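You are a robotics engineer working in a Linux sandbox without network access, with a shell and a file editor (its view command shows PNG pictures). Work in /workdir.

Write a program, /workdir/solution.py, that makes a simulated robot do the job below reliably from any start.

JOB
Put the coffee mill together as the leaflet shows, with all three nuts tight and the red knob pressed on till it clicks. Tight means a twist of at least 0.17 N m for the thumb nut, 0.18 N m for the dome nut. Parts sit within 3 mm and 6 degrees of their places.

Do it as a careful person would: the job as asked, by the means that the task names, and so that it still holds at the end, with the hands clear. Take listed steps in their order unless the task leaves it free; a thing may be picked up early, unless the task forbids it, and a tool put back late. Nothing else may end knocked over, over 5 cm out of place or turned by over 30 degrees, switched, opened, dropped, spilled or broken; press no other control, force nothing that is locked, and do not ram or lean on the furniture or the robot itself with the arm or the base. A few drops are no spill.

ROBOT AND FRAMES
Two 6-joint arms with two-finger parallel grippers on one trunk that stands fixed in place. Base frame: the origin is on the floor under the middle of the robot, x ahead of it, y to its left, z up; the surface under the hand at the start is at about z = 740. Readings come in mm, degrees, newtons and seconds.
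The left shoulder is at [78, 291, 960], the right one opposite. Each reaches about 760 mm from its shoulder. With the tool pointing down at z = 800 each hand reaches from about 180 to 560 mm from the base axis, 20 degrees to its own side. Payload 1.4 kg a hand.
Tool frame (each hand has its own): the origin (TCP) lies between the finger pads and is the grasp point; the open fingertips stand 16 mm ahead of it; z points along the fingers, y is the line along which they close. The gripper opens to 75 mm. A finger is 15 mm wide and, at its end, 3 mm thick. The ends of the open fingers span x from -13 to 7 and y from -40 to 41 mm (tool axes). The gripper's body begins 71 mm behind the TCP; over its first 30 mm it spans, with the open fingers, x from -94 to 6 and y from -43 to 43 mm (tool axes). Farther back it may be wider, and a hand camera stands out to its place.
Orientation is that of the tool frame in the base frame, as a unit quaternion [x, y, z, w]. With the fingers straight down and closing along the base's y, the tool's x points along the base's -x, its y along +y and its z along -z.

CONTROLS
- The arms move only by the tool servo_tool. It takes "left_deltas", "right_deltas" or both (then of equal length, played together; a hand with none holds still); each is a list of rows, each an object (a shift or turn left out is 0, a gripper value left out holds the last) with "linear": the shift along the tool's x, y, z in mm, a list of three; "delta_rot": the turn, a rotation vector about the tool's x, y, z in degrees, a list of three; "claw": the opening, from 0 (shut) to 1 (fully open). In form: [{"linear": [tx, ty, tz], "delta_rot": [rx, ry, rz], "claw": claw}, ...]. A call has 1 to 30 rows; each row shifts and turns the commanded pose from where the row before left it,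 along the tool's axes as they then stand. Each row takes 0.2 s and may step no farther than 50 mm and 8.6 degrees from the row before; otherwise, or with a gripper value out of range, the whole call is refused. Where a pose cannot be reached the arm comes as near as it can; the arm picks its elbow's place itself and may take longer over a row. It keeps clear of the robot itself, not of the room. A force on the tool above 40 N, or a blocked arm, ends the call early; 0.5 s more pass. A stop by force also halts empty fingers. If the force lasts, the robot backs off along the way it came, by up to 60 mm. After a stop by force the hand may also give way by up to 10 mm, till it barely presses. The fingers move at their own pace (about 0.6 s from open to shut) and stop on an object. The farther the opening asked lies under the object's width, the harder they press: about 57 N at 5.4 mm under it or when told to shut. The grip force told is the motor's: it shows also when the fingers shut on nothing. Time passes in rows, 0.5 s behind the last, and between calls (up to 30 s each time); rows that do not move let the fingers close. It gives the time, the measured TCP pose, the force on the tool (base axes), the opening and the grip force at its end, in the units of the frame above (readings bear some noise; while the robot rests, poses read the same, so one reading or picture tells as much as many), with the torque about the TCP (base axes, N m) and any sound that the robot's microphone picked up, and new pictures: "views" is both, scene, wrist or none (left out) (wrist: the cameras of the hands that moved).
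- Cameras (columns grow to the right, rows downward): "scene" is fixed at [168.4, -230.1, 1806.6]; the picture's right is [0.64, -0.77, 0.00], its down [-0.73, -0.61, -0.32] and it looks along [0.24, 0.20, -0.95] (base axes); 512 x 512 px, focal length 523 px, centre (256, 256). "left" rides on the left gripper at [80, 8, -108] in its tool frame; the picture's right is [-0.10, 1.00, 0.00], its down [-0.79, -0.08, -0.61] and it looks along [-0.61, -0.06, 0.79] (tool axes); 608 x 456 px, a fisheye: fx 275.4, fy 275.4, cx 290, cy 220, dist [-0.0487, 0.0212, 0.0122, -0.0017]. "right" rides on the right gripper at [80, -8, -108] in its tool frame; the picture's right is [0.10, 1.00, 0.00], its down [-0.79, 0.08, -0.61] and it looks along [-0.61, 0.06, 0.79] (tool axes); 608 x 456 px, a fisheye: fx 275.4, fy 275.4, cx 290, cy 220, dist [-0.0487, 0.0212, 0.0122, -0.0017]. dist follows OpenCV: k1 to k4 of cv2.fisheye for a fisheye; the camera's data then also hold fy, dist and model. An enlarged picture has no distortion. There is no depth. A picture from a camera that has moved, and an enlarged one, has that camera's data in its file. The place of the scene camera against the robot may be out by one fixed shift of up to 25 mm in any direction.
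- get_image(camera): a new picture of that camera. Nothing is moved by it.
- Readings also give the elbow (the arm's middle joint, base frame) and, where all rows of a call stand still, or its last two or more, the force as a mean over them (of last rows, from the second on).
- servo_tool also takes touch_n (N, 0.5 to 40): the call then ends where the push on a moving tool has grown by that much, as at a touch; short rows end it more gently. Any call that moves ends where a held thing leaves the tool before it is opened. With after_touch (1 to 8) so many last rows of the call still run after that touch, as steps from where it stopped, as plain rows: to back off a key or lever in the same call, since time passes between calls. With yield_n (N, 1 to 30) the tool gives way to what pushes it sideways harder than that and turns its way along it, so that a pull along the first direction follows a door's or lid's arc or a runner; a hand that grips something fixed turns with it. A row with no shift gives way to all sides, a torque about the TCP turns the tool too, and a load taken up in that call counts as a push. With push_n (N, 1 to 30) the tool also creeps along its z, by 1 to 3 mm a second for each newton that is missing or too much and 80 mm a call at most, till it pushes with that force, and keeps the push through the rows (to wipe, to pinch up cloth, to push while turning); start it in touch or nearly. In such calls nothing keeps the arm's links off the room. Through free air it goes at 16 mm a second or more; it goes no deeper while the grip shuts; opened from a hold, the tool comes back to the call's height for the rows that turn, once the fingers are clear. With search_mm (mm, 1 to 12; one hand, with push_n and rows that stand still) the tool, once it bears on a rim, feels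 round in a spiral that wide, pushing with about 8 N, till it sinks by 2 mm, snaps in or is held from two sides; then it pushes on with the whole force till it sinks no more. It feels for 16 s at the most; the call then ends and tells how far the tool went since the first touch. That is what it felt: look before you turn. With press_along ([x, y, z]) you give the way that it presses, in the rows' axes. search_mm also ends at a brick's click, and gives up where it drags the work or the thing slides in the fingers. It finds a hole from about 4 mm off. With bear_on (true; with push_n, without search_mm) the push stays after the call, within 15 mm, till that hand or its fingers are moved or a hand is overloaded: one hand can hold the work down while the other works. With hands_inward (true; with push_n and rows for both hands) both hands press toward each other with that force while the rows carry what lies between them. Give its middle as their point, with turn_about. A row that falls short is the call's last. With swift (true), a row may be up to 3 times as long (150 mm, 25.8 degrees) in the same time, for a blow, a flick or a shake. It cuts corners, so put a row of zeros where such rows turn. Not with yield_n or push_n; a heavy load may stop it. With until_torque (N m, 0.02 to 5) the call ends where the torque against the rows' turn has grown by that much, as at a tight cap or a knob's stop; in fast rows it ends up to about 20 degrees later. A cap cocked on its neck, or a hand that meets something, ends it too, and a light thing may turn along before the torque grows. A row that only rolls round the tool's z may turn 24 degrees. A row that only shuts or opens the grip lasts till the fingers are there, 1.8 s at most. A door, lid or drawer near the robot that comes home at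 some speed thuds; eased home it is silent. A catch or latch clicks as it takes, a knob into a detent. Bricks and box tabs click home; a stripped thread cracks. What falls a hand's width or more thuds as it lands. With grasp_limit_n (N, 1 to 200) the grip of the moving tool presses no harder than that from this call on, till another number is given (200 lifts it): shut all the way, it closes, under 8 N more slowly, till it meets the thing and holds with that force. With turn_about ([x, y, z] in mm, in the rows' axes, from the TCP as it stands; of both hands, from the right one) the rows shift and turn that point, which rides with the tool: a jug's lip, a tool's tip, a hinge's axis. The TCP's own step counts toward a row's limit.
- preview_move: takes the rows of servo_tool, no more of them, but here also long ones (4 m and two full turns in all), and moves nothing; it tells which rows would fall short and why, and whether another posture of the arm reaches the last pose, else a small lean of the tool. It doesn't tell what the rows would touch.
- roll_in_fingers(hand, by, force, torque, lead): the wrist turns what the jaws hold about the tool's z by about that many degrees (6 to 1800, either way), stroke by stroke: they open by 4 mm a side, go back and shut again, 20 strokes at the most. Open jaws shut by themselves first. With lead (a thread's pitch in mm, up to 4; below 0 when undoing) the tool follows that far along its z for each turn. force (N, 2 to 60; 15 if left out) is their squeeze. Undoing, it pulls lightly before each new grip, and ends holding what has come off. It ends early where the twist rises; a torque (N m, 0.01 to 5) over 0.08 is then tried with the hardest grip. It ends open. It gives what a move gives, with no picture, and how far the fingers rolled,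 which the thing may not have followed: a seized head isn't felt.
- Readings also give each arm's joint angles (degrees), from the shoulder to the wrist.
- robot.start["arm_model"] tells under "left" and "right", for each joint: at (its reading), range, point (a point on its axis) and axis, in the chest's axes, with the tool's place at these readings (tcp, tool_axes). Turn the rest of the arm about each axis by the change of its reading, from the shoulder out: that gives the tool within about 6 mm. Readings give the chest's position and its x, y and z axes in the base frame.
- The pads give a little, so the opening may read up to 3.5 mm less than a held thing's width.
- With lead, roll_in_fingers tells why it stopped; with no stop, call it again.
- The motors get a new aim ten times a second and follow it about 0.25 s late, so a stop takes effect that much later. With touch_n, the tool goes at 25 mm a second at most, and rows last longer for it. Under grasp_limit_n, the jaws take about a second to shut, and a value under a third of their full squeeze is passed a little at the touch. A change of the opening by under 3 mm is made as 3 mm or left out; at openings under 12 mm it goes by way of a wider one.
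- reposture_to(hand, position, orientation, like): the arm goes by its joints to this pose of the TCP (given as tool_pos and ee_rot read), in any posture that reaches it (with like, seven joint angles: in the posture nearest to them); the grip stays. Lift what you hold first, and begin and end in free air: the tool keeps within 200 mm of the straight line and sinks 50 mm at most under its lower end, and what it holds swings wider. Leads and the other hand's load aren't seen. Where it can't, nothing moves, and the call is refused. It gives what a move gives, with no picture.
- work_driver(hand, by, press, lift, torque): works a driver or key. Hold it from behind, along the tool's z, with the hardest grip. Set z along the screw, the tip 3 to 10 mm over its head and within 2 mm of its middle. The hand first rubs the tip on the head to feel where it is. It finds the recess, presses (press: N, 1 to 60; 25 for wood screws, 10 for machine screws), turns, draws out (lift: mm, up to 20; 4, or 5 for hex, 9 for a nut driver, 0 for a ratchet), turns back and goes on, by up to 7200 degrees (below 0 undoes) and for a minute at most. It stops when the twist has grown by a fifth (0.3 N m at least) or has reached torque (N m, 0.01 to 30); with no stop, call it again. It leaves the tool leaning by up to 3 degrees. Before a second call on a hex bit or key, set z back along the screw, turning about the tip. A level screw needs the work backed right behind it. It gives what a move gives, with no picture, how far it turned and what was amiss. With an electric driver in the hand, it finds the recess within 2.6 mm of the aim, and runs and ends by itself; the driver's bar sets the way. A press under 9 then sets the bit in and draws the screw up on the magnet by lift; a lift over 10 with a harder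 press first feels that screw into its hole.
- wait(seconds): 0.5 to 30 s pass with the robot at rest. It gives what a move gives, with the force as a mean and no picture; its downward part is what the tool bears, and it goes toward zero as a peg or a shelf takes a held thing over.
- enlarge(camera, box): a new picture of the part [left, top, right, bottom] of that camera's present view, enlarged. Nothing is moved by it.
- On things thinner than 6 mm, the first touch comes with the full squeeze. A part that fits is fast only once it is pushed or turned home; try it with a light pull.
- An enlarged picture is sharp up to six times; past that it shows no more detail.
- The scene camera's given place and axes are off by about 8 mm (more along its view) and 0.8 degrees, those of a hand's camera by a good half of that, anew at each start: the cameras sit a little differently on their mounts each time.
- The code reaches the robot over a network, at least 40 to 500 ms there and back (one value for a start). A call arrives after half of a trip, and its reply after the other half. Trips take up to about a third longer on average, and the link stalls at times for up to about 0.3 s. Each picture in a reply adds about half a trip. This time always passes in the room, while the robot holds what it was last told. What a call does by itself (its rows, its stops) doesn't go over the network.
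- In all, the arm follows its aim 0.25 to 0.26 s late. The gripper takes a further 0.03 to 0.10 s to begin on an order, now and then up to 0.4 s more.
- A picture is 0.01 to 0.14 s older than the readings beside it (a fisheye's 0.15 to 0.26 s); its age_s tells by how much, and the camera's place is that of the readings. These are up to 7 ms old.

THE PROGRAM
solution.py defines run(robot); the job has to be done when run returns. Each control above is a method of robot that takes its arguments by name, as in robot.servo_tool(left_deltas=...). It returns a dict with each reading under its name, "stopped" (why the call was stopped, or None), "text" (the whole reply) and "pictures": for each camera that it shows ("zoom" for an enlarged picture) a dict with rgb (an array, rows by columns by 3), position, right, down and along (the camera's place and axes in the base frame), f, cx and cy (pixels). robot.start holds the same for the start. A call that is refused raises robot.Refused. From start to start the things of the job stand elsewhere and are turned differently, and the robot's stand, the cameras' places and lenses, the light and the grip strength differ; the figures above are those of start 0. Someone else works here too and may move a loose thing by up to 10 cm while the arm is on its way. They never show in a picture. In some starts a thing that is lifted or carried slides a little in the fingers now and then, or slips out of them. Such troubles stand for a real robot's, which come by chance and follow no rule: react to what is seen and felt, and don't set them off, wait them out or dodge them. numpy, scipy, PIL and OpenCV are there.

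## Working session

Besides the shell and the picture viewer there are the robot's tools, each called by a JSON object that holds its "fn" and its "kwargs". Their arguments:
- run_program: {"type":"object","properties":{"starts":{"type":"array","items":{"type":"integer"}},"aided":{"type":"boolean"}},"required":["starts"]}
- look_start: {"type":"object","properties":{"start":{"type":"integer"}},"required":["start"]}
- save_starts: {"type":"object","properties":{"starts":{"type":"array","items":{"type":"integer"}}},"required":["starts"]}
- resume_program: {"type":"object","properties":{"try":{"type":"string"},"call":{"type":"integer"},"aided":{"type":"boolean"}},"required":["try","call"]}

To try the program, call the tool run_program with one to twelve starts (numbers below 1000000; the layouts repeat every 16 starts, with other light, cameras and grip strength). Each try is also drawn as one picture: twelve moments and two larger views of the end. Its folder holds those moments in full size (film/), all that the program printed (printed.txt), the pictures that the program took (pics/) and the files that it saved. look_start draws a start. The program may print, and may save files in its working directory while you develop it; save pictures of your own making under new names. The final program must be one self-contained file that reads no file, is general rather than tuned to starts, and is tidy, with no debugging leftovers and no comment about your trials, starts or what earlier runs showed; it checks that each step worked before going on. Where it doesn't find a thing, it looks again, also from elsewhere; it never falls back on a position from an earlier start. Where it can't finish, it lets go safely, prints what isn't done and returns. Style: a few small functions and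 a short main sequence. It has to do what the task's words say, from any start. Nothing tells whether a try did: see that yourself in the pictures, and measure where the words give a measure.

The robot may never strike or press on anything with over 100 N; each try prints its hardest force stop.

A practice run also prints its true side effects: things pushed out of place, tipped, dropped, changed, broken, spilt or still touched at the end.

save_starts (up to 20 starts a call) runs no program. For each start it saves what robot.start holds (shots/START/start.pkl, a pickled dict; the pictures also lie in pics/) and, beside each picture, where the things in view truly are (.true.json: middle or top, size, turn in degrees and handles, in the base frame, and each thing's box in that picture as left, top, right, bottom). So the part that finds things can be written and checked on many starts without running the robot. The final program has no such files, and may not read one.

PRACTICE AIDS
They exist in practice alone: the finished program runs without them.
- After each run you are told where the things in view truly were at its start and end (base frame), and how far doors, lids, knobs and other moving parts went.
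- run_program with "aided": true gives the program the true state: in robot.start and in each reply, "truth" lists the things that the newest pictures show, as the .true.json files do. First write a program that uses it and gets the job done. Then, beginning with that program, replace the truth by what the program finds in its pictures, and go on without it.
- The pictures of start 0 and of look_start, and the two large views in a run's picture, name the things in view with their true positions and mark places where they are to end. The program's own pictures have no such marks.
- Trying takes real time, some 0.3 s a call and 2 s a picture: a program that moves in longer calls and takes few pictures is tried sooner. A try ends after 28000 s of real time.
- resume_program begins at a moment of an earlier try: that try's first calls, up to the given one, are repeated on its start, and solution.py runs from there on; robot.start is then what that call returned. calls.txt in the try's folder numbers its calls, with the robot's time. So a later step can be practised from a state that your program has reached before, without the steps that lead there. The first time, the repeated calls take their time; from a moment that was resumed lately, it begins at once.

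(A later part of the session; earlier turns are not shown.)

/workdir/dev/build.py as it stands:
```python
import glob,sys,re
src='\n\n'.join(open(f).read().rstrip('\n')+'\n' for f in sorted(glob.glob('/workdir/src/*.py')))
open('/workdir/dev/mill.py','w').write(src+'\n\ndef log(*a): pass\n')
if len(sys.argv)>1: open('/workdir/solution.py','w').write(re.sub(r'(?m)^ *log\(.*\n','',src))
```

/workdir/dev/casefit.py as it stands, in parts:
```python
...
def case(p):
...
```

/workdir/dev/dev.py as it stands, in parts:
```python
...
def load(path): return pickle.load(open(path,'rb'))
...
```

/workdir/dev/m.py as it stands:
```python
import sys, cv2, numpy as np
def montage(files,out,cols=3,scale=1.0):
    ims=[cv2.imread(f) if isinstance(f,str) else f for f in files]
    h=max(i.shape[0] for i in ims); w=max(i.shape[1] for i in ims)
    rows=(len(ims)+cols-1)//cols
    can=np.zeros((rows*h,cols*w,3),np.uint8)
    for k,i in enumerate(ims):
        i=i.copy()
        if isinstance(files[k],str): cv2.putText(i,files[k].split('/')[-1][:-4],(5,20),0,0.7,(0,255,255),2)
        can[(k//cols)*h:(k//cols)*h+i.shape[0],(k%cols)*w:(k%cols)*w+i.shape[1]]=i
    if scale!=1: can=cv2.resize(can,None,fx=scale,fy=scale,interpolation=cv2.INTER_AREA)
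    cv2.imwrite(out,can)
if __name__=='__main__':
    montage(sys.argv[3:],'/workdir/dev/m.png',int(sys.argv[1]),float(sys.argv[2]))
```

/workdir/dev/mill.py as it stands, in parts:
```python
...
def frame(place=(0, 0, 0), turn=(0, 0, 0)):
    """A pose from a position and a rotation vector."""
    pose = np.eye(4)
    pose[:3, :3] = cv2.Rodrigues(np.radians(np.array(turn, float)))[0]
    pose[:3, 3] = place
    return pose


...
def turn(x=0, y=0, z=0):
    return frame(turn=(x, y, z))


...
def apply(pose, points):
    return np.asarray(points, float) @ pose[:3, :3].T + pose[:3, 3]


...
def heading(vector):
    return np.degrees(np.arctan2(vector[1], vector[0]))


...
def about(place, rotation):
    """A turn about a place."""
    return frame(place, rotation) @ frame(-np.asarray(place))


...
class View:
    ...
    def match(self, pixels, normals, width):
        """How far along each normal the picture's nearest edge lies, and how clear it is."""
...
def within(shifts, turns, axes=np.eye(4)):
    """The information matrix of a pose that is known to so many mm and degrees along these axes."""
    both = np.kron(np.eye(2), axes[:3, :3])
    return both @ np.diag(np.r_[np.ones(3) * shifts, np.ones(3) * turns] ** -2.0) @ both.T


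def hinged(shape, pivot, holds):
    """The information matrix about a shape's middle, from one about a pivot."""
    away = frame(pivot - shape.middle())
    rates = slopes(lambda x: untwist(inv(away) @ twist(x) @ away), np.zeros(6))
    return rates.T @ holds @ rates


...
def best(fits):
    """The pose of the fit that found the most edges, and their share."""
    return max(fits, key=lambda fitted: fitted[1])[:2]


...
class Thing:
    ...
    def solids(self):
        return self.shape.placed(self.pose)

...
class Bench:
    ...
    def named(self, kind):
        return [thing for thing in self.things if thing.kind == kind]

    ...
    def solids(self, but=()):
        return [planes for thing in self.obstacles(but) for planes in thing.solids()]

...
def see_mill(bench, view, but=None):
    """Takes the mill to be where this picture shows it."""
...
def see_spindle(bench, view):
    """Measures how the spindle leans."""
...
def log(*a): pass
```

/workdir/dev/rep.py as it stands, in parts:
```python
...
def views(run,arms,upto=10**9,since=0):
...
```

```bash
cd /workdir/dev; grep -n "lower\|miss\|mishap\|fetch" ../runs/040_start60/log.txt | sed -n '/fetch lid/,/fetch collar/p' | cut -c1-110 | head -70
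```

```text
345:[684] fetch lid left 24.0
353:[708] miss [-0.24 -0.27 55.28 -0.51  0.09 -0.26]
357:[714] miss [ 0.05  0.61 17.98 -0.52  0.26  3.5 ]
358:[715] lower 7 [ 4.09  1.04 14.65  0.06 -0.7   0.23]
359:[716] lower 7 [ 4.6   1.22 14.33  0.14 -0.81  0.08]
360:[717] lower 7 [ 3.43  1.08 13.7   0.1  -0.57  0.15]
361:[718] lower 7 [ 3.2   1.19 13.92  0.24 -1.14 -0.02]
365:[724] miss [-0.26 -0.32 17.71 -0.21  2.23  2.  ]
366:[725] lower 7 [ 2.84 -1.15 13.95  0.28 -0.98 -0.12]
367:[726] lower 7 [ 5.91 -1.22 15.01  0.12 -0.99 -0.2 ]
368:[727] lower 7 [ 6.06 -0.38 14.24  0.14 -1.07 -0.07]
369:[728] lower 7 [ 6.57  0.22 14.07  0.18 -1.65 -0.09]
373:[732] miss [-0.62  1.03 16.52  0.59  1.25 -0.54]
377:[737] miss [-0.44 -0.51 16.33  0.42  0.67 -2.25]
378:[738] lower 7 [ 6.33 -0.39 13.99  0.01 -1.22 -0.2 ]
379:[739] lower 7 [ 4.68 -0.42 14.48  0.06 -1.12 -0.16]
380:[740] lower 7 [ 5.58  0.22 15.25  0.13 -1.17  0.2 ]
381:[741] lower 7 [ 6.48  0.56 14.31  0.31 -1.7   0.  ]
388:[757] fetch lid left 0.0
396:[771] miss [ 5.44 -0.22 54.86 -0.52 -0.88  0.52]
400:[776] miss [-0.1   0.7  17.2   0.    0.17 -0.54]
401:[777] lower 7 [ 1.83 -3.26 13.4  -0.87 -0.29 -0.22]
402:[778] lower 7 [ 2.02 -3.07 13.55 -0.84 -0.38  0.03]
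403:[779] lower 7 [ 1.75 -2.98 13.59 -0.93 -0.37  0.02]
404:[780] lower 7 [ 2.05 -2.4  13.46 -1.15 -0.78  0.05]
408:[785] miss [-0.32 -0.17 15.5  -0.05  0.69 -4.42]
409:[786] lower 7 [ 0.8  -2.28 13.62 -1.11 -0.43 -0.35]
410:[787] lower 7 [ 0.9  -2.81 14.25 -0.85 -0.29  0.13]
411:[788] lower 7 [ 1.12 -2.7  14.24 -0.84 -0.35 -0.03]
412:[789] lower 7 [ 0.98 -2.52 14.23 -0.8  -0.32 -0.02]
416:[792] miss [-0.11  0.21 15.74 -0.01  0.58 -3.74]
417:[793] lower 7 [ 1.36 -2.67 13.53 -1.2  -0.52 -0.2 ]
418:[794] lower 7 [ 1.33 -2.84 14.29 -0.79 -0.29  0.06]
419:[795] lower 7 [ 1.7  -3.64 13.58 -1.51 -0.66  0.04]
420:[796] lower 7 [ 1.4  -2.47 14.41 -0.83 -0.37 -0.1 ]
427:[810] fetch lid left 0.0
435:[824] miss [ 4.27 -3.13 55.08 -0.13 -0.74  0.65]
439:[832] miss [ 0.72  0.2  16.52 -0.3   0.07 -2.58]
440:[833] lower 7 [ 0.71 -1.98 12.93 -0.65  0.1  -0.44]
441:[834] lower 7 [ 0.75 -2.45 13.33 -0.81  0.08 -0.14]
442:[835] lower 7 [ 0.69 -2.72 14.1  -0.82  0.09 -0.11]
443:[836] lower 7 [ 0.65 -2.68 13.72 -0.81  0.11 -0.05]
447:[839] miss [-0.85 -0.03 17.29  0.09  0.45 -3.62]
448:[840] lower 7 [-0.18 -2.2  13.04 -1.01  0.29 -0.1 ]
449:[841] lower 7 [ 0.01 -2.16 13.77 -0.82  0.23  0.02]
450:[842] lower 7 [-0.07 -2.21 13.68 -0.77  0.07 -0.07]
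451:[843] lower 7 [-0.58 -3.26 13.51 -0.82  0.2  -0.16]
455:[847] miss [ 1.07 -0.13 17.32  0.26 -0.07 -2.42]
459:[849] miss [-0.02 -0.17 17.78  0.2   0.24 -2.73]
460:[850] lower 7 [ 0.11 -3.12 13.89 -1.28  0.22 -0.05]
461:[851] lower 7 [ 0.77 -3.3  14.68 -0.94 -0.02 -0.09]
462:[852] lower 7 [ 0.66 -3.26 13.68 -1.18  0.01 -0.08]
463:[853] lower 7 [ 0.77 -4.16 14.65 -1.2  -0.02 -0.08]
470:[868] fetch lid left 0.0
478:[883] miss [ 0.58 -0.44 55.77  0.21 -0.46 -0.35]
482:[886] miss [ 0.61  0.63 17.78  0.19  0.09  1.34]
486:[889] miss [ 0.12 -0.13 16.46  0.1   0.31  2.44]
487:[890] lower 7 [ 0.55  2.13 12.99  0.91 -0.04 -0.04]
488:[891] lower 7 [ 0.97  2.27 13.22  0.94 -0.16 -0.04]
489:[892] lower 7 [ 0.92  2.37 13.24  1.03 -0.15  0.04]
490:[893] lower 7 [ 1.7   2.38 13.38  1.11 -0.4   0.02]
494:[896] miss [-1.69 -0.05 16.53  0.02 -0.    2.15]
498:[899] miss [ 0.15  0.03 18.12  0.19 -0.53  2.72]
499:[900] lower 7 [-0.64  2.46 14.09  0.72  0.28  0.34]
500:[901] lower 7 [-0.59  2.48 14.14  1.04  0.19  0.05]
501:[902] lower 7 [-0.44  2.69 14.29  1.11  0.15  0.06]
502:[903] lower 7 [-0.1   2.01 14.26  1.16 -0.01  0.02]
506:[909] miss [ 1.49 -0.18 17.47  0.56  0.18  2.97]
510:[911] miss [ 0.14 -0.11 15.85  0.33  0.57  1.69]
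511:[912] lower 7 [ 1.19  2.6  13.79  0.63  0.29  0.02]
```

```bash
cd /workdir/dev; python - <<'E'
import re,glob,numpy as np
out=[]
for run in sorted(glob.glob('/workdir/runs/03[8]_start*')+glob.glob('/workdir/runs/040_start*')):
    for l in open(run+'/log.txt'):
        m=re.match(r'\[(\d+)\] nut (\S+) .*found (\S+)',l)
        if m: out.append((float(m[3]),run[-11:],m[1],m[2]))
out.sort(); print(len(out)); print(out[:30])
out=[]
for run in sorted(glob.glob('/workdir/runs/03[8]_start*')+glob.glob('/workdir/runs/040_start*')):
    for l in open(run+'/log.txt'):
        m=re.match(r'\[(\d+)\] stroke (\S+) (\S+)',l)
        if m: out.append((round(float(m[3]),1),run[-11:],m[1]))
out.sort(); print(len(out)); print(out[:24])
out=[]
for run in sorted(glob.glob('/workdir/runs/03[8]_start*')+glob.glob('/workdir/runs/040_start*')):
    for l in open(run+'/log.txt'):
        m=re.match(r'\[(\d+)\] square .*found (\S+)',l)
        if m: out.append((float(m[2]),run[-11:],m[1]))
out.sort(); print(out)
E
grep -n "" ../runs/040_start54/log.txt | sed -n '/\[582\]/,$p' | cut -c1-170 | grep -v "refit mill" | head -60
```

```text
582
[(0.29, '040_start54', '642', 'thumb'), (0.31, '040_start54', '586', 'thumb'), (0.31, '040_start54', '628', 'thumb'), (0.32, '040_start54', '600', 'thumb'), (0.33, '040_start54', '614', 'thumb'), (0.39, '038_start32', '1013', 'dome'), (0.39, '040_start63', '1071', 'dome'), (0.4, '040_start63', '1052', 'dome'), (0.42, '038_start32', '1005', 'dome'), (0.44, '040_start53', '869', 'dome'), (0.44, '040_start63', '1093', 'dome'), (0.46, '038_start32', '941', 'dome'), (0.47, '038_start32', '927', 'dome'), (0.49, '040_start60', '1336', 'dome'), (0.5, '040_start60', '1322', 'dome'), (0.52, '040_start53', '888', 'dome'), (0.52, '040_start58', '936', 'dome'), (0.55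, '040_start57', '971', 'dome'), (0.58, '040_start51', '500', 'thumb'), (0.66, '038_start32', '1077', 'dome'), (0.66, '040_start57', '957', 'dome'), (0.66, '040_start62', '950', 'dome'), (0.71, '040_start57', '949', 'dome'), (0.71, '040_start58', '948', 'dome'), (0.71, '040_start63', '1066', 'dome'), (0.72, '040_start63', '1114', 'dome'), (0.74, '040_start53', '841', 'dome'), (0.76, '040_start56', '1009', 'dome'), (0.76, '040_start60', '1324', 'dome'), (0.77, '038_start32', '474', 'thumb')]
1474
[(21.3, '040_start54', '587'), (21.3, '040_start54', '590'), (21.3, '040_start54', '593'), (21.3, '040_start54', '596'), (21.3, '040_start54', '601'), (21.3, '040_start54', '604'), (21.3, '040_start54', '607'), (21.3, '040_start54', '610'), (21.3, '040_start54', '615'), (21.3, '040_start54', '618'), (21.3, '040_start54', '621'), (21.3, '040_start54', '624'), (21.3, '040_start54', '629'), (21.3, '040_start54', '632'), (21.3, '040_start54', '635'), (21.3, '040_start54', '638'), (22.9, '040_start57', '512'), (23.2, '038_start32', '1006'), (23.2, '038_start32', '1008'), (23.2, '038_start32', '934'), (23.2, '038_start32', '938'), (23.4, '038_start33', '530'), (23.4, '038_start33', '532'), (23.4, '038_start33', '595')]
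[(0.51, '040_start58', '739'), (0.51, '040_start60', '1063'), (0.52, '040_start60', '1160'), (0.66, '040_start51', '894'), (0.74, '038_start34', '616'), (0.76, '038_start45', '704'), (0.79, '038_start37', '685'), (0.79, '038_start39', '644'), (0.8, '038_start47', '744'), (0.8, '040_start63', '879'), (0.81, '038_start32', '750'), (0.82, '038_start42', '634'), (0.83, '040_start56', '878'), (0.84, '038_start33', '814'), (0.85, '038_start40', '780'), (0.86, '038_start41', '749'), (0.86, '040_start60', '1000'), (0.87, '038_start43', '834'), (0.87, '040_start48', '736'), (0.88, '040_start52', '695'), (0.88, '040_start53', '734'), (0.88, '040_start57', '776'), (0.88, '040_start62', '728'), (0.89, '038_start44', '824'), (0.93, '040_start49', '719')]
272:[582] started [  1.03  -2.51   6.99   0.12  -0.38 -84.73]
274:[586] nut thumb nut #129 found 0.31 moved [ 0.1 -0.2 -5.1  0.   0.   0. ] at [356.4 154.9 845.1] lean 0.6 [ 0.05 -0.15  1.93  0.01  0.    0.  ]
275:[587] stroke 0.01 21.3 [ 1.25 -0.38 -1.09 -0.    0.09 -0.22]
276:[590] stroke 0.02 21.3 [ 0.84  0.02 -0.77  0.12 -0.03 -0.22]
277:[593] stroke 0.04 21.3 [-0.35 -0.64 -1.59  0.01 -0.15 -0.22]
278:[596] stroke -0.01 21.3 [ 0.56 -0.58 -0.35  0.11  0.08 -0.1 ]
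280:[600] nut thumb nut #131 found 0.32 moved [-0. -0. -6.  0. -0.  0.] at [356.6 155.  844.2] lean 0.6 [-0.01 -0.05  1.01  0.   -0.    0.  ]
281:[601] stroke -0.02 21.3 [-0.31  0.02 -0.53  0.1  -0.02 -0.18]
282:[604] stroke 0.03 21.3 [ 0.8  -0.49 -1.42  0.09  0.09  0.05]
283:[607] stroke 0.0 21.3 [ 0.08 -0.37 -0.53  0.1  -0.14 -0.06]
284:[610] stroke -0.02 21.3 [ 0.66  0.69 -2.1  -0.03 -0.01 -0.18]
286:[614] nut thumb nut #133 found 0.33 moved [ 0.  -0.  -4.3 -0.  -0.   0. ] at [356.3 154.6 845.4] lean 0.6 [ 0.   -0.01  1.9  -0.   -0.    0.  ]
287:[615] stroke 0.0 21.3 [ 0.26 -1.26 -0.57  0.11 -0.03 -0.22]
288:[618] stroke 0.01 21.3 [ 0.8  -1.61 -0.33  0.17 -0.   -0.23]
289:[621] stroke 0.02 21.3 [ 1.25 -0.99 -0.04  0.22 -0.02 -0.11]
290:[624] stroke -0.01 21.3 [ 0.94 -0.5  -0.22  0.22 -0.02 -0.11]
292:[628] nut thumb nut #135 found 0.31 moved [ 0.  -0.  -3.7 -0.  -0.   0. ] at [356.3 155.1 844.9] lean 0.5 [ 0.02 -0.02  1.82 -0.   -0.    0.  ]
293:[629] stroke 0.02 21.3 [ 0.82 -1.14 -0.82 -0.02  0.1  -0.29]
294:[632] stroke -0.02 21.3 [-0.91  0.45 -1.5  -0.02 -0.02 -0.17]
295:[635] stroke 0.05 21.3 [ 0.41 -0.16 -0.57  0.22 -0.01 -0.29]
296:[638] stroke 0.01 21.3 [ 0.69  0.13 -0.36  0.21 -0.01 -0.18]
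298:[642] nut thumb nut #137 found 0.29 moved [ 0.   0.  -2.1 -0.   0.  -0. ] at [356.1 154.6 845.7] lean 0.5 [ 0.03  0.03  2.61 -0.    0.   -0.  ]
299:Held up: the thumb nut is not on its thread.
300:[642] !! the thumb nut is not on its thread <assemble screw_thumb_nut finish run_down see_nut>
301:[650] case case #138 found 0.87 moved [-2.5 -4.7 -0.6 -0.7 -0.1  0.6] at [322.4 101.5 739.4] lean 0.7
303:[652] mounted thumb nut #140 found 0.52 moved [-1.1 -2.8 -2.2  0.3  0.2  0. ] at [354.1 158.4 846. ] lean 0.8 [-1.1  -2.72  2.55  0.28  0.2   0.  ]
305:[654] mounted thumb nut #142 found 0.38 moved [-0.7 -2.4 -5.5  0.   0.1 -0. ] at [353.8 156.8 842.7] lean 0.6 [-0.75 -2.38 -0.78  0.01  0.1  -0.  ]
306:[678] inspected bush #143 found 0.79 moved [-0.  0.  0.  0.  0.  0.] at [548.9 174.5 740.8] lean 0.2 [552.5 172.5 740. ]
307:[678] found bush 0.79 [548.94 174.49 754.27] 0.21
309:[745] mounted thumb nut #145 found 0.47 moved [-0.7 -2.5 -4.2 -0.   0.5  0. ] at [355.9 160.3 844. ] lean 1.3 [-0.71 -2.48  0.53 -0.03  0.48  0.  ]
311:[747] mounted hopper #147 found 0.82 moved [-0.2 -0.   0.4 -0.2 -0.2 -0.1] at [322.2 100.  840.3] lean 0.7 [-0.27  0.32  0.4  -0.19 -0.15  0.41]
313:[752] mounted thumb nut #149 found 0.48 moved [ 2.9 -0.9  0.9  0.4 -0.1  0. ] at [353.5 151.8 845.1] lean 0.9 [ 2.88 -0.82  1.4   0.36 -0.13  0.  ]
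314:Held up: the thumb nut is not on the mill.
315:[752] !! the thumb nut is not on the mill <assemble screw_thumb_nut __init__ approach locate see>
316:[760] case case #150 found 0.90 moved [-1.7 -4.4 -0.1 -0.9 -0.1  0.5] at [321.  100.2 739.9] lean 0.9
318:[762] mounted thumb nut #152 found 0.46 moved [ 0.2 -3.   1.5  0.1  0.2  0. ] at [352.1 155.4 845. ] lean 0.4 [ 0.21 -2.94  2.03  0.13  0.16  0.  ]
320:[764] mounted thumb nut #154 found 0.48 moved [-0.7 -2.4  0.4 -0.1  0.5  0. ] at [355.7 160.5 844. ] lean 1.2 [-0.71 -2.37  0.9  -0.05  0.51  0.  ]
321:[790] inspected bush #155 found 0.78 moved [ 0.  0. -0. -0. -0. -0.] at [548.2 175.  741.2] lean 0.1 [557.5 175.  740. ]
322:[790] found bush 0.78 [548.23 175.03 754.64] 0.12
324:[856] mounted thumb nut #157 found 0.40 moved [-0.8 -2.3 -1.  -0.  -0.  -0. ] at [355.1 159.5 843.4] lean 0.6 [-0.8  -2.32 -0.48 -0.01 -0.04 -0.  ]
326:[858] mounted thumb nut #159 found 0.48 moved [-0.9 -2.6  1.3  0.1  0.4  0. ] at [354.9 160.4 845. ] lean 0.9 [-0.92 -2.57  1.85  0.09  0.37  0.  ]
328:[860] mounted hopper #161 found 0.87 moved [-0.1  0.1  0.2 -0.4 -0.2  0.1] at [322.2  99.5 840. ] lean 0.6 [-0.34  0.24  0.17 -0.45 -0.21  0.54]
330:[864] mounted thumb nut #163 found 0.49 moved [ 1.9 -2.3 -0.4 -0.5  0.4  0. ] at [352.5 154.1 844.7] lean 0.5 [ 1.85 -2.39  1.4  -0.47  0.38  0.  ]
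331:Held up: the thumb nut is not on the mill.
332:[864] !! the thumb nut is not on the mill <assemble screw_thumb_nut __init__ approach locate see>
333:[872] case case #164 found 0.88 moved [-2.  -3.5 -0.7 -0.8 -0.   0.3] at [320.9 100.3 739.3] lean 0.8
335:[874] mounted thumb nut #166 found 0.50 moved [-0.7 -2.4 -1.1 -0.   0.5  0. ] at [354.5 158.3 843.8] lean 1.0 [-0.81 -2.4   0.73 -0.02  0.5   0.  ]
337:[876] mounted thumb nut #168 found 0.45 moved [ 0.3 -3.   0.2  0.1  0.2 -0. ] at [352.9 157.7 845.2] lean 0.7 [ 0.33 -2.94  2.07  0.14  0.15 -0.  ]
338:[899] inspected bush #169 found 0.47 moved [ 0.  0. -0.  0. -0. -0.] at [380.7 128.7 750.2] lean 90.0 [405. 105. 740.]
339:[904] inspected bush #170 found 0.77 moved [ 0. -0. -0.  0. -0.  0.] at [548.4 172.5 740.8] lean 0.1 [555. 175. 740.]
340:[904] found bush 0.77 [548.4  172.52 754.29] 0.06
342:[971] mounted thumb nut #172 found 0.48 moved [-1.  -2.7  1.   0.2  0.2  0. ] at [355.8 161.4 845.9] lean 1.0 [-0.99 -2.68  2.9   0.24  0.24  0.  ]
344:[973] mounted hopper #174 found 0.83 moved [ 0.   0.1  0.4 -0.1 -0.  -0.2] at [322.   99.5 840.7] lean 0.7 [-0.29  0.31  0.39 -0.14 -0.05  0.35]
346:[977] mounted thumb nut #176 found 0.54 moved [-0.1 -3.2 -1.  -0.  -0.4  0. ] at [352.5 156.4 844.5] lean 0.4 [-0.06 -3.22  1.89 -0.03 -0.41  0.  ]
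347:Held up: the thumb nut is not on the mill.
348:[977] !! the thumb nut is not on the mill <assemble screw_thumb_nut __init__ approach locate see>
349:[984] case case #177 found 0.90 moved [-2.3 -3.  -0.6 -1.  -0.1  0.4] at [321.3 101.1 739.4] lean 1.0
351:[986] mounted thumb nut #179 found 0.48 moved [ 0.2 -3.  -0.7  0.   0.  -0. ] at [352.7 155.5 844.9] lean 0.3 [ 0.22 -2.95  2.23  0.05  0.03 -0.  ]
353:[988] mounted thumb nut #181 found 0.48 moved [-0.8 -2.5 -1.1  0.1  0.4  0. ] at [354.9 158.8 844.9] lean 0.9 [-0.89 -2.46  1.84  0.07  0.35  0.  ]
355:[1070] mounted thumb nut #183 found 0.41 moved [-0.5 -2.5 -5.3  0.2  0.5  0. ] at [354.6 159.4 840.6] lean 1.2 [-0.51 -2.48 -2.4   0.15  0.51  0.  ]
```

```bash
cd /workdir/dev; for s in 58:739 60:1000 60:1063 60:1160 51:894; do grep "^\[${s#*:}\]" ../runs/040_start${s%:*}/log.txt | cut -c1-170; done; cat v.sh; grep -n "Held\|fetch\|done" ../runs/040_start60/log.txt | sed -n '/fetch crank/,/done crank/p' | cut -c1-120
```

```text
[739] refit mill #200 found 0.80 moved [ 1.2  1.3 -0.7 -0.5  0.3  0. ] at [371.3 142.9 738.9] lean 0.9
[739] base spindle #201 found 0.30 moved [ 0.4  0.1 -0.  -0.1  0.5 -0.6] at [371.1 141.9 818. ] lean 1.1
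[739] square square #202 found 0.51 moved [ 3.9 -1.  -0.   0.  -0.  53.8] at [371.1 142.  818. ] lean 1.3
[739] fetch crank left 0.0
[1000] refit mill #279 found 0.68 moved [-2.7 -1.9 -0.5  0.2  0.2  0. ] at [301.5  35.2 739.3] lean 0.4
[1000] base spindle #280 found 0.85 moved [ 0.3  0.3  0.  -0.3  0.4 -2.9] at [301.8  34.5 818.1] lean 0.2
[1000] square square #281 found 0.86 moved [ 0.   0.   0.   0.   0.  -0.1] at [301.8  34.5 818.2] lean 0.2
[1000] fetch crank right 0.0
[1063] refit mill #309 found 0.83 moved [ 0.1 -1.  -0.8  0.1  0.2  0. ] at [301.7  35.1 739.5] lean 0.3
[1063] base spindle #310 found 0.25 moved [ 0.1  0.   0.  -0.   0.2 -0.8] at [301.8  34.9 818.3] lean 1.4
[1063] square square #311 found 0.51 moved [ 3.5 -0.8 -0.  -0.  -0.  47.7] at [301.8  35.2 818.3] lean 1.2
[1063] fetch crank left 0.0
[1160] refit mill #326 found 0.75 moved [-1.1  0.6 -2.4 -0.2  0.  -0.3] at [301.7  35.8 739.3] lean 0.4
[1160] base spindle #327 found 0.45 moved [ 0.1 -0.  -0.   0.   0.1  0.2] at [301.6  35.  818.1] lean 0.6
[1160] square square #328 found 0.52 moved [ 3.8 -0.6  0.  -0.  -0.  54.2] at [301.4  34.8 818.1] lean 0.6
[1160] fetch crank left 0.0
[894] refit mill #246 found 0.77 moved [ 0.9  1.6 -0.  -0.2  0.1 -0.3] at [ 388.3 -153.6  739.9] lean 0.5
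[894] base spindle #247 found 0.59 moved [-0.   0.2 -0.  -0.3 -0.  -1.4] at [ 388.1 -154.6  819. ] lean 0.6
[894] square square #248 found 0.66 moved [ 0.4  0.1 -0.  -0.   0.   6.1] at [ 387.9 -154.3  818.9] lean 0.6
[894] fetch crank right 0.0
#!/bin/bash
# v.sh COLS SCALE [run dir] [names...]: montage of logged overlays
d=${3:-$(ls -d /workdir/runs/* | tail -1)}; [ -d "$d" ] || d=$(ls -d /workdir/runs/$3* | tail -1)
c=$1; s=$2; shift; shift; shift
if [ $# -gt 0 ]; then f=""; for n in "$@"; do f="$f $(ls $d/v/$n.jpg)"; done; else f=$(ls $d/v/*.jpg); fi
python /workdir/dev/m.py $c $s $f
571:[1000] fetch crank right 0.0
616:Held up: the crank does not go in.
625:[1063] fetch crank left 0.0
659:Held up: the crank does not take the square.
668:[1160] fetch crank left 0.0
695:== done crank clock None
```

```bash
cd /workdir/dev; R=/workdir/runs; python m.py 4 0.7 $R/040_start58/v/200.jpg $R/040_start58/v/201.jpg $R/040_start58/v/202.jpg $R/040_start60/v/281.jpg $R/040_start60/v/309.jpg $R/040_start60/v/310.jpg $R/040_start60/v/311.jpg $R/040_start60/v/328.jpg
```

```text
(no output)
```

View /workdir/dev/m.png

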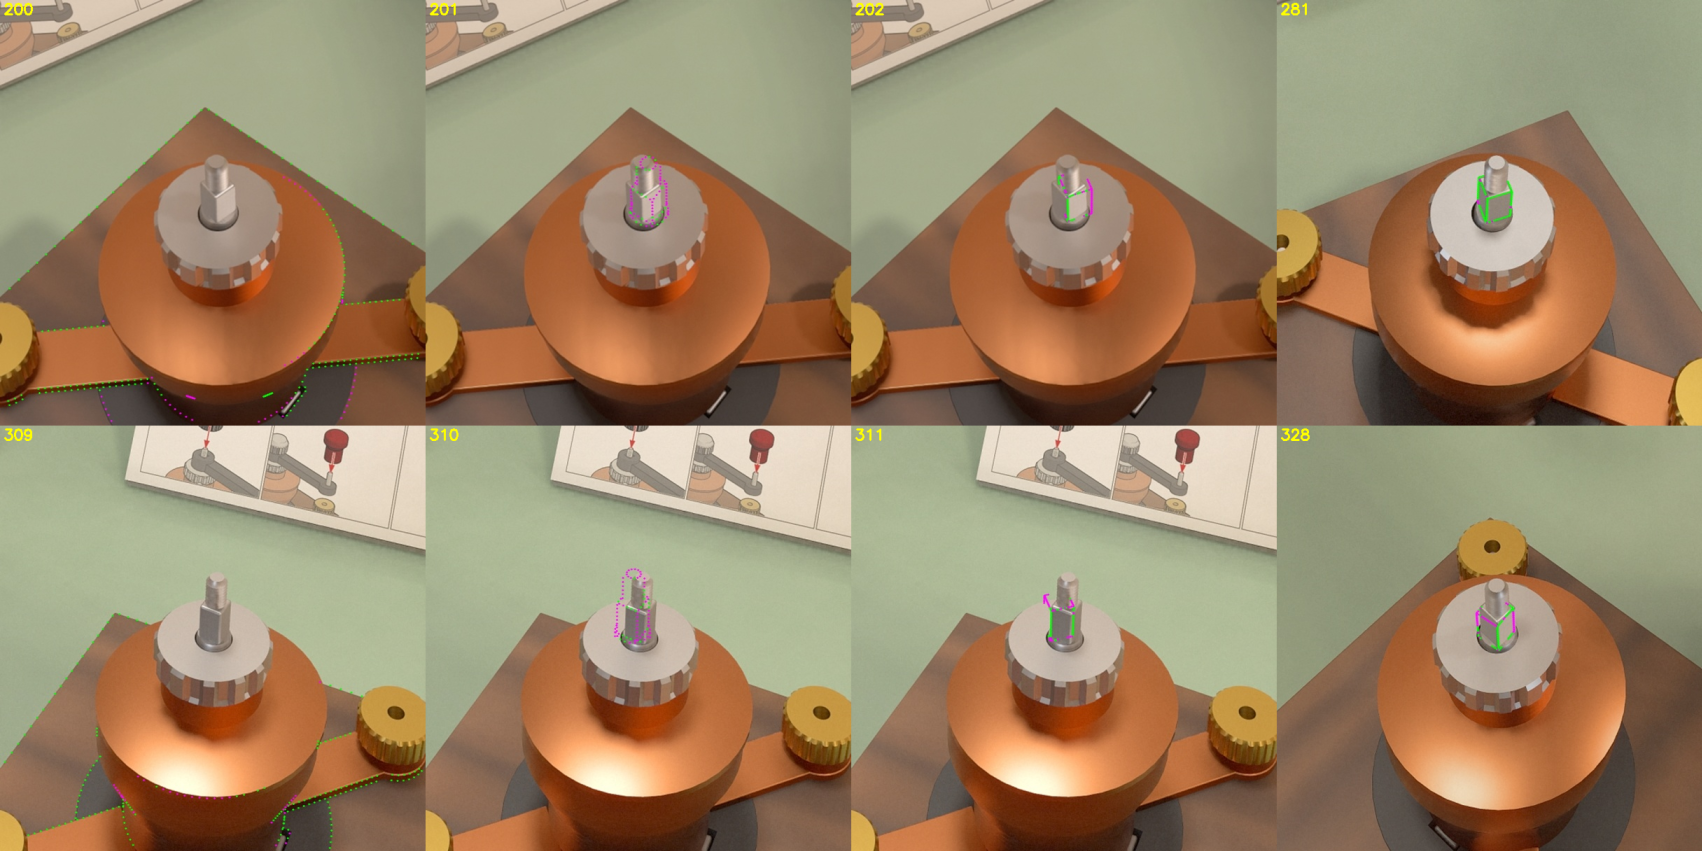

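```bash
cd /workdir/dev; cat > sq1.py <<'E'
from rep import *
import pickle, mill, re, copy
from multiprocessing import Pool
mill.log=lambda*a:None
def get(run):
    name=os.path.basename(run)
    ns=[int(m[1]) for l in open(run+'/log.txt') if (m:=re.match(r'\[(\d+)\] square ',l))]
    if not ns or not os.path.exists(run+'/9.pkl'): return []
    n0,b=pickle.load(open(run+'/9.pkl','rb'))
    arms=copy.deepcopy(b.arms)
    vs=views(name,arms,max(ns),min(ns))
    out=[]
    for n in ns:
        v=vs[n]; v.arm=None; out.append((name,n,v,b))
    return out
if __name__=='__main__':
    runs=sorted(glob.glob('/workdir/runs/038_start*')+glob.glob('/workdir/runs/040_start*'))
    D=[x for r in runs for x in get(r)]
    pickle.dump(D,open('sq.pkl','wb')); print(len(D))
E
python sq1.py; nproc; grep -n "def load" -A8 dev.py
```

```text
25
2
27:def load(path): return pickle.load(open(path,'rb'))
28-def draw(v,shape,T,others=(),im=None):
29-    if im is None: im=(255*(v.rgb[:,:,::-1]/255.)**.7).astype(np.uint8).copy()
30-    P,u,n=v.edges(shape,T,others)
31-    if len(u):
32-        e,w=v.match(u,n,2)
33-        for p,ee,ww in zip(u,e,w): cv2.circle(im,tuple((p*16).astype(int)),12,(0,255,0) if abs(ee)<1.5 and ww>.3 else(255,0,255),-1,cv2.LINE_AA,4)
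34-    return im
35-def plain(v): return (255*(v.rgb[::-1,::-1,::-1]/255.)**.7).astype(np.uint8).copy()
```

```bash
cd /workdir/dev; cat > sq2.py <<'E'
from rep import *
import pickle, mill, re, copy
mill.log=lambda*a:None
D=pickle.load(open('sq.pkl','rb'))
def see_spindle2(bench,view):
    spindle = bench.named("spindle")[0]
    others, holds = bench.solids([spindle]), hinged(spindle.shape, (0, 0, 10), within(0.3, (0.6, 0.6, 8)))
    fits=[fit([view], spindle.shape, spindle.pose, holds, 1.0, others)]
    if best(fits)[1]<0.7:
        plumb=bench.case.pose@frame((0,0,79),(0,0,heading(spindle.local[:3,0])))
        fits+=[fit([view], spindle.shape, plumb@about((0,0,10),(x,y,0)), holds, 1.0, others) for x,y in product((-1,0,1),repeat=2)]
    pose,found=best(fits)
    if found>0.4: spindle.put(pose,bench.case)
    return found
ims=[]
for name,n,view,b0 in D:
    res=[]
    for new in (0,1):
        bench=copy.deepcopy(b0); spindle=bench.named('spindle')[0]
        see_mill(bench,view)
        t=time.time()
        f1=see_spindle2(bench,view) if new else see_spindle(bench,view)
        t=time.time()-t
        others = bench.solids([spindle]) + spindle.solids()
        pose,f=best(fit([view], SQUARE, spindle.pose @ turn(z=yaw), within(0.3, (0.1, 0.1, 1)), 0.3, others) for yaw in range(0, 90, 3))
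        L=inv(bench.case.pose)@pose
        res.append(f'{f1 or 0:.2f} sq {f:.2f} yaw {heading(L[:3,0])%90:5.1f} tip {apply(L,(0,0,110))[:2].round(1)} t {t:.1f}')
    print(name,n,*res,sep=' | ')
E
python sq2.py
```

```text
038_start32 | 750 | 0.00 sq 0.81 yaw  16.2 tip [-1.  -0.4] t 0.1 | 0.84 sq 0.81 yaw  16.2 tip [-1.  -0.4] t 0.1
038_start33 | 814 | 0.00 sq 0.84 yaw  33.5 tip [-0.9  0.1] t 0.0 | 0.86 sq 0.84 yaw  33.5 tip [-0.9  0.1] t 0.1
038_start34 | 616 | 0.00 sq 0.74 yaw  86.0 tip [-0.  -0.1] t 0.1 | 0.86 sq 0.88 yaw  86.3 tip [ 0.4 -0.3] t 0.5
038_start37 | 685 | 0.00 sq 0.79 yaw  77.4 tip [ 2.3 -1.2] t 0.0 | 0.76 sq 0.79 yaw  77.4 tip [ 2.3 -1.2] t 0.1
038_start39 | 644 | 0.00 sq 0.79 yaw  87.2 tip [-0.5 -0.4] t 0.1 | 0.72 sq 0.79 yaw  87.2 tip [-0.5 -0.4] t 0.0
038_start40 | 780 | 0.00 sq 0.84 yaw  87.7 tip [0.6 1.3] t 0.0 | 0.82 sq 0.84 yaw  87.7 tip [0.6 1.3] t 0.1
038_start41 | 749 | 0.00 sq 0.85 yaw   2.8 tip [ 0.7 -0.5] t 0.0 | 0.67 sq 0.85 yaw   3.0 tip [ 0.8 -0.6] t 0.4
038_start42 | 634 | 0.00 sq 0.83 yaw  61.7 tip [ 0.8 -0.6] t 0.1 | 0.61 sq 0.88 yaw  63.2 tip [0.4 0. ] t 0.5
038_start43 | 834 | 0.00 sq 0.87 yaw  32.6 tip [ 0.2 -0.1] t 0.0 | 0.85 sq 0.87 yaw  32.6 tip [ 0.2 -0.1] t 0.0
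038_start44 | 824 | 0.00 sq 0.89 yaw  55.7 tip [-1.7  0.1] t 0.0 | 0.88 sq 0.89 yaw  55.7 tip [-1.7  0.1] t 0.1
038_start45 | 704 | 0.00 sq 0.76 yaw  67.5 tip [0.4 0.1] t 0.0 | 0.79 sq 0.76 yaw  67.5 tip [0.4 0.1] t 0.1
038_start47 | 744 | 0.00 sq 0.80 yaw   5.3 tip [-0.1 -0.1] t 0.1 | 0.52 sq 0.80 yaw   5.3 tip [-0.1 -0.1] t 0.4
040_start48 | 736 | 0.00 sq 0.87 yaw  27.2 tip [ 0.4 -0.4] t 0.1 | 0.83 sq 0.87 yaw  27.2 tip [ 0.4 -0.4] t 0.0
040_start49 | 719 | 0.00 sq 0.93 yaw  76.6 tip [0.4 0.1] t 0.1 | 0.88 sq 0.93 yaw  76.6 tip [0.4 0.1] t 0.1
040_start51 | 894 | 0.00 sq 0.66 yaw  84.1 tip [ 0.3 -0.6] t 0.1 | 0.84 sq 0.90 yaw  78.6 tip [-0.9 -0.6] t 0.5
040_start52 | 695 | 0.00 sq 0.87 yaw  48.2 tip [0.9 0.6] t 0.1 | 0.81 sq 0.87 yaw  48.2 tip [0.9 0.6] t 0.0
040_start53 | 734 | 0.00 sq 0.88 yaw  61.6 tip [ 0.3 -0.2] t 0.1 | 0.86 sq 0.88 yaw  61.6 tip [ 0.3 -0.2] t 0.0
040_start56 | 878 | 0.00 sq 0.83 yaw  89.2 tip [-0.2  0.1] t 0.0 | 0.84 sq 0.83 yaw  89.2 tip [-0.2  0.1] t 0.0
040_start57 | 776 | 0.00 sq 0.87 yaw  77.9 tip [0.  0.2] t 0.0 | 0.64 sq 0.87 yaw  77.9 tip [0.  0.2] t 0.5
040_start58 | 739 | 0.00 sq 0.51 yaw  60.4 tip [0.3 0.3] t 0.1 | 0.66 sq 0.86 yaw  82.2 tip [-1.2 -1. ] t 0.5
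040_start60 | 1000 | 0.00 sq 0.86 yaw  83.9 tip [0.4 0.3] t 0.1 | 0.85 sq 0.86 yaw  83.9 tip [0.4 0.3] t 0.0
040_start60 | 1063 | 0.00 sq 0.89 yaw  85.5 tip [-0.2 -0.2] t 0.0 | 0.86 sq 0.89 yaw  85.5 tip [-0.2 -0.2] t 0.1
040_start60 | 1160 | 0.00 sq 0.87 yaw   0.1 tip [ 0.  -0.3] t 0.0 | 0.88 sq 0.87 yaw   0.1 tip [ 0.  -0.3] t 0.0
040_start62 | 728 | 0.00 sq 0.88 yaw  59.1 tip [0.1 0.3] t 0.0 | 0.86 sq 0.88 yaw  59.1 tip [0.1 0.3] t 0.0
040_start63 | 879 | 0.00 sq 0.80 yaw  62.5 tip [0.1 0.5] t 0.0 | 0.64 sq 0.83 yaw  61.6 tip [-0.4  0.1] t 0.4
```

```bash
cd /workdir/dev; python - <<'E'
import re,glob,numpy as np
for run in sorted(glob.glob('/workdir/runs/03[8]_start*')+glob.glob('/workdir/runs/040_start*')):
    s=''
    for l in open(run+'/log.txt'):
        if m:=re.match(r'\[\d+\] fetch (.*) (left|right)',l):
            if m[1] in('bush','lid','collar','crank'): s+=' '+m[1][:2].upper()
        if m:=re.match(r'\[(\d+)\] base spindle .*found (\S+)',l): s+=' '+m[2][2:]
        if 'does not' in l and l.startswith('Held'): s+=' !'
    print(run[-2:],s[:330])
E
```

```text
32  BU 84 81 80 78 LI 00 79 86 80 79 83 79 CO 64 00 43 88 84 CR 70 29 04 67
33  ! BU 71 81 85 LI 00 72 88 87 87 89 88 ! LI 00 39 44 CO 78 71 78 86 CR 81 78 83
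34  BU 87 87 LI 00 80 87 CO 82 71 59 65 61 69 CR 78 68 81 76 77 68 80 82 73 98
37  BU 83 81 82 LI 00 28 45 26 48 73 CO 38 53 49 32 38 76 CR 56 07 42 08 38
39  BU 77 84 LI 00 81 87 CO 00 00 83 72 CR 00 00 00 78
40  BU 84 89 87 LI 00 64 64 67 CO 69 70 68 71 83 CR 74 41 82
41  BU 74 73 74 LI 75 68 64 65 57 58 60 53 63 CO 59 72 66 66 67 CR 77 60 80 67 93
42  BU 78 82 82 83 LI 00 49 51 CO 38 00 54 07 57 60 CR 76 75 82 71
43  BU 80 81 83 84 LI 00 88 93 90 CO 81 87 87 83 85 CR 59 00 38 71
44  ! BU 88 87 89 89 LI LI 00 55 67 66 62 ! LI 00 49 51 61 CO 71 32 57 87 CR 80 56 52 77
45  BU BU 85 85 LI 00 87 88 90 CO 90 93 92 84 79 CR 70 89 86 69
47  BU 64 65 LI 77 67 63 68 CO 59 59 60 55 52 CR 80 86 78 55
48  BU 89 92 LI 00 90 87 86 CO 80 00 73 83 CR 22 00 94
49  BU 92 92 91 LI 00 89 90 83 CO 81 81 80 86 78 88 CR 86 00 74 18 53
51  BU 77 89 90 LI 00 86 70 79 LI 00 88 87 84 86 ! LI 00 82 80 84 84 83 87 CO 84 74 26 87 91 59 CR 40 00 20 00 77 ! ! ! ! !
52  BU 86 88 87 89 LI 00 88 93 87 CO 75 85 24 86 81 CR 89 85 76 75
53  BU 87 88 90 LI 12 85 82 80 CO 84 89 73 86 CR 94 00 39 91 ! !
54 
56  BU 89 91 LI 00 88 89 87 CO 00 00 78 84 CR 89 90 84 87 72
57  BU 72 78 LI 70 67 69 CO 58 61 59 59 64 CR 70 71 92
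58  BU 72 76 76 LI 00 67 67 78 CO 72 81 08 73 72 30 CR 69 68 73 69 83 !
60  BU 87 89 88 LI 54 88 88 87 85 ! LI 00 86 85 86 ! LI 00 87 86 92 86 ! LI 00 86 87 89 88 88 86 ! LI 00 85 87 82 CO 87 25 78 85 CR 62 00 46 47 40 53 41 ! 25 CR 43 55 ! 45 CR 00 00 00 88
62  BU BU 87 88 LI 75 67 80 CO 81 22 65 78 86 CR 00 00 00 00 80
63  BU 68 70 67 LI 70 67 77 CO 57 55 54 63 CR 83 77 52
```

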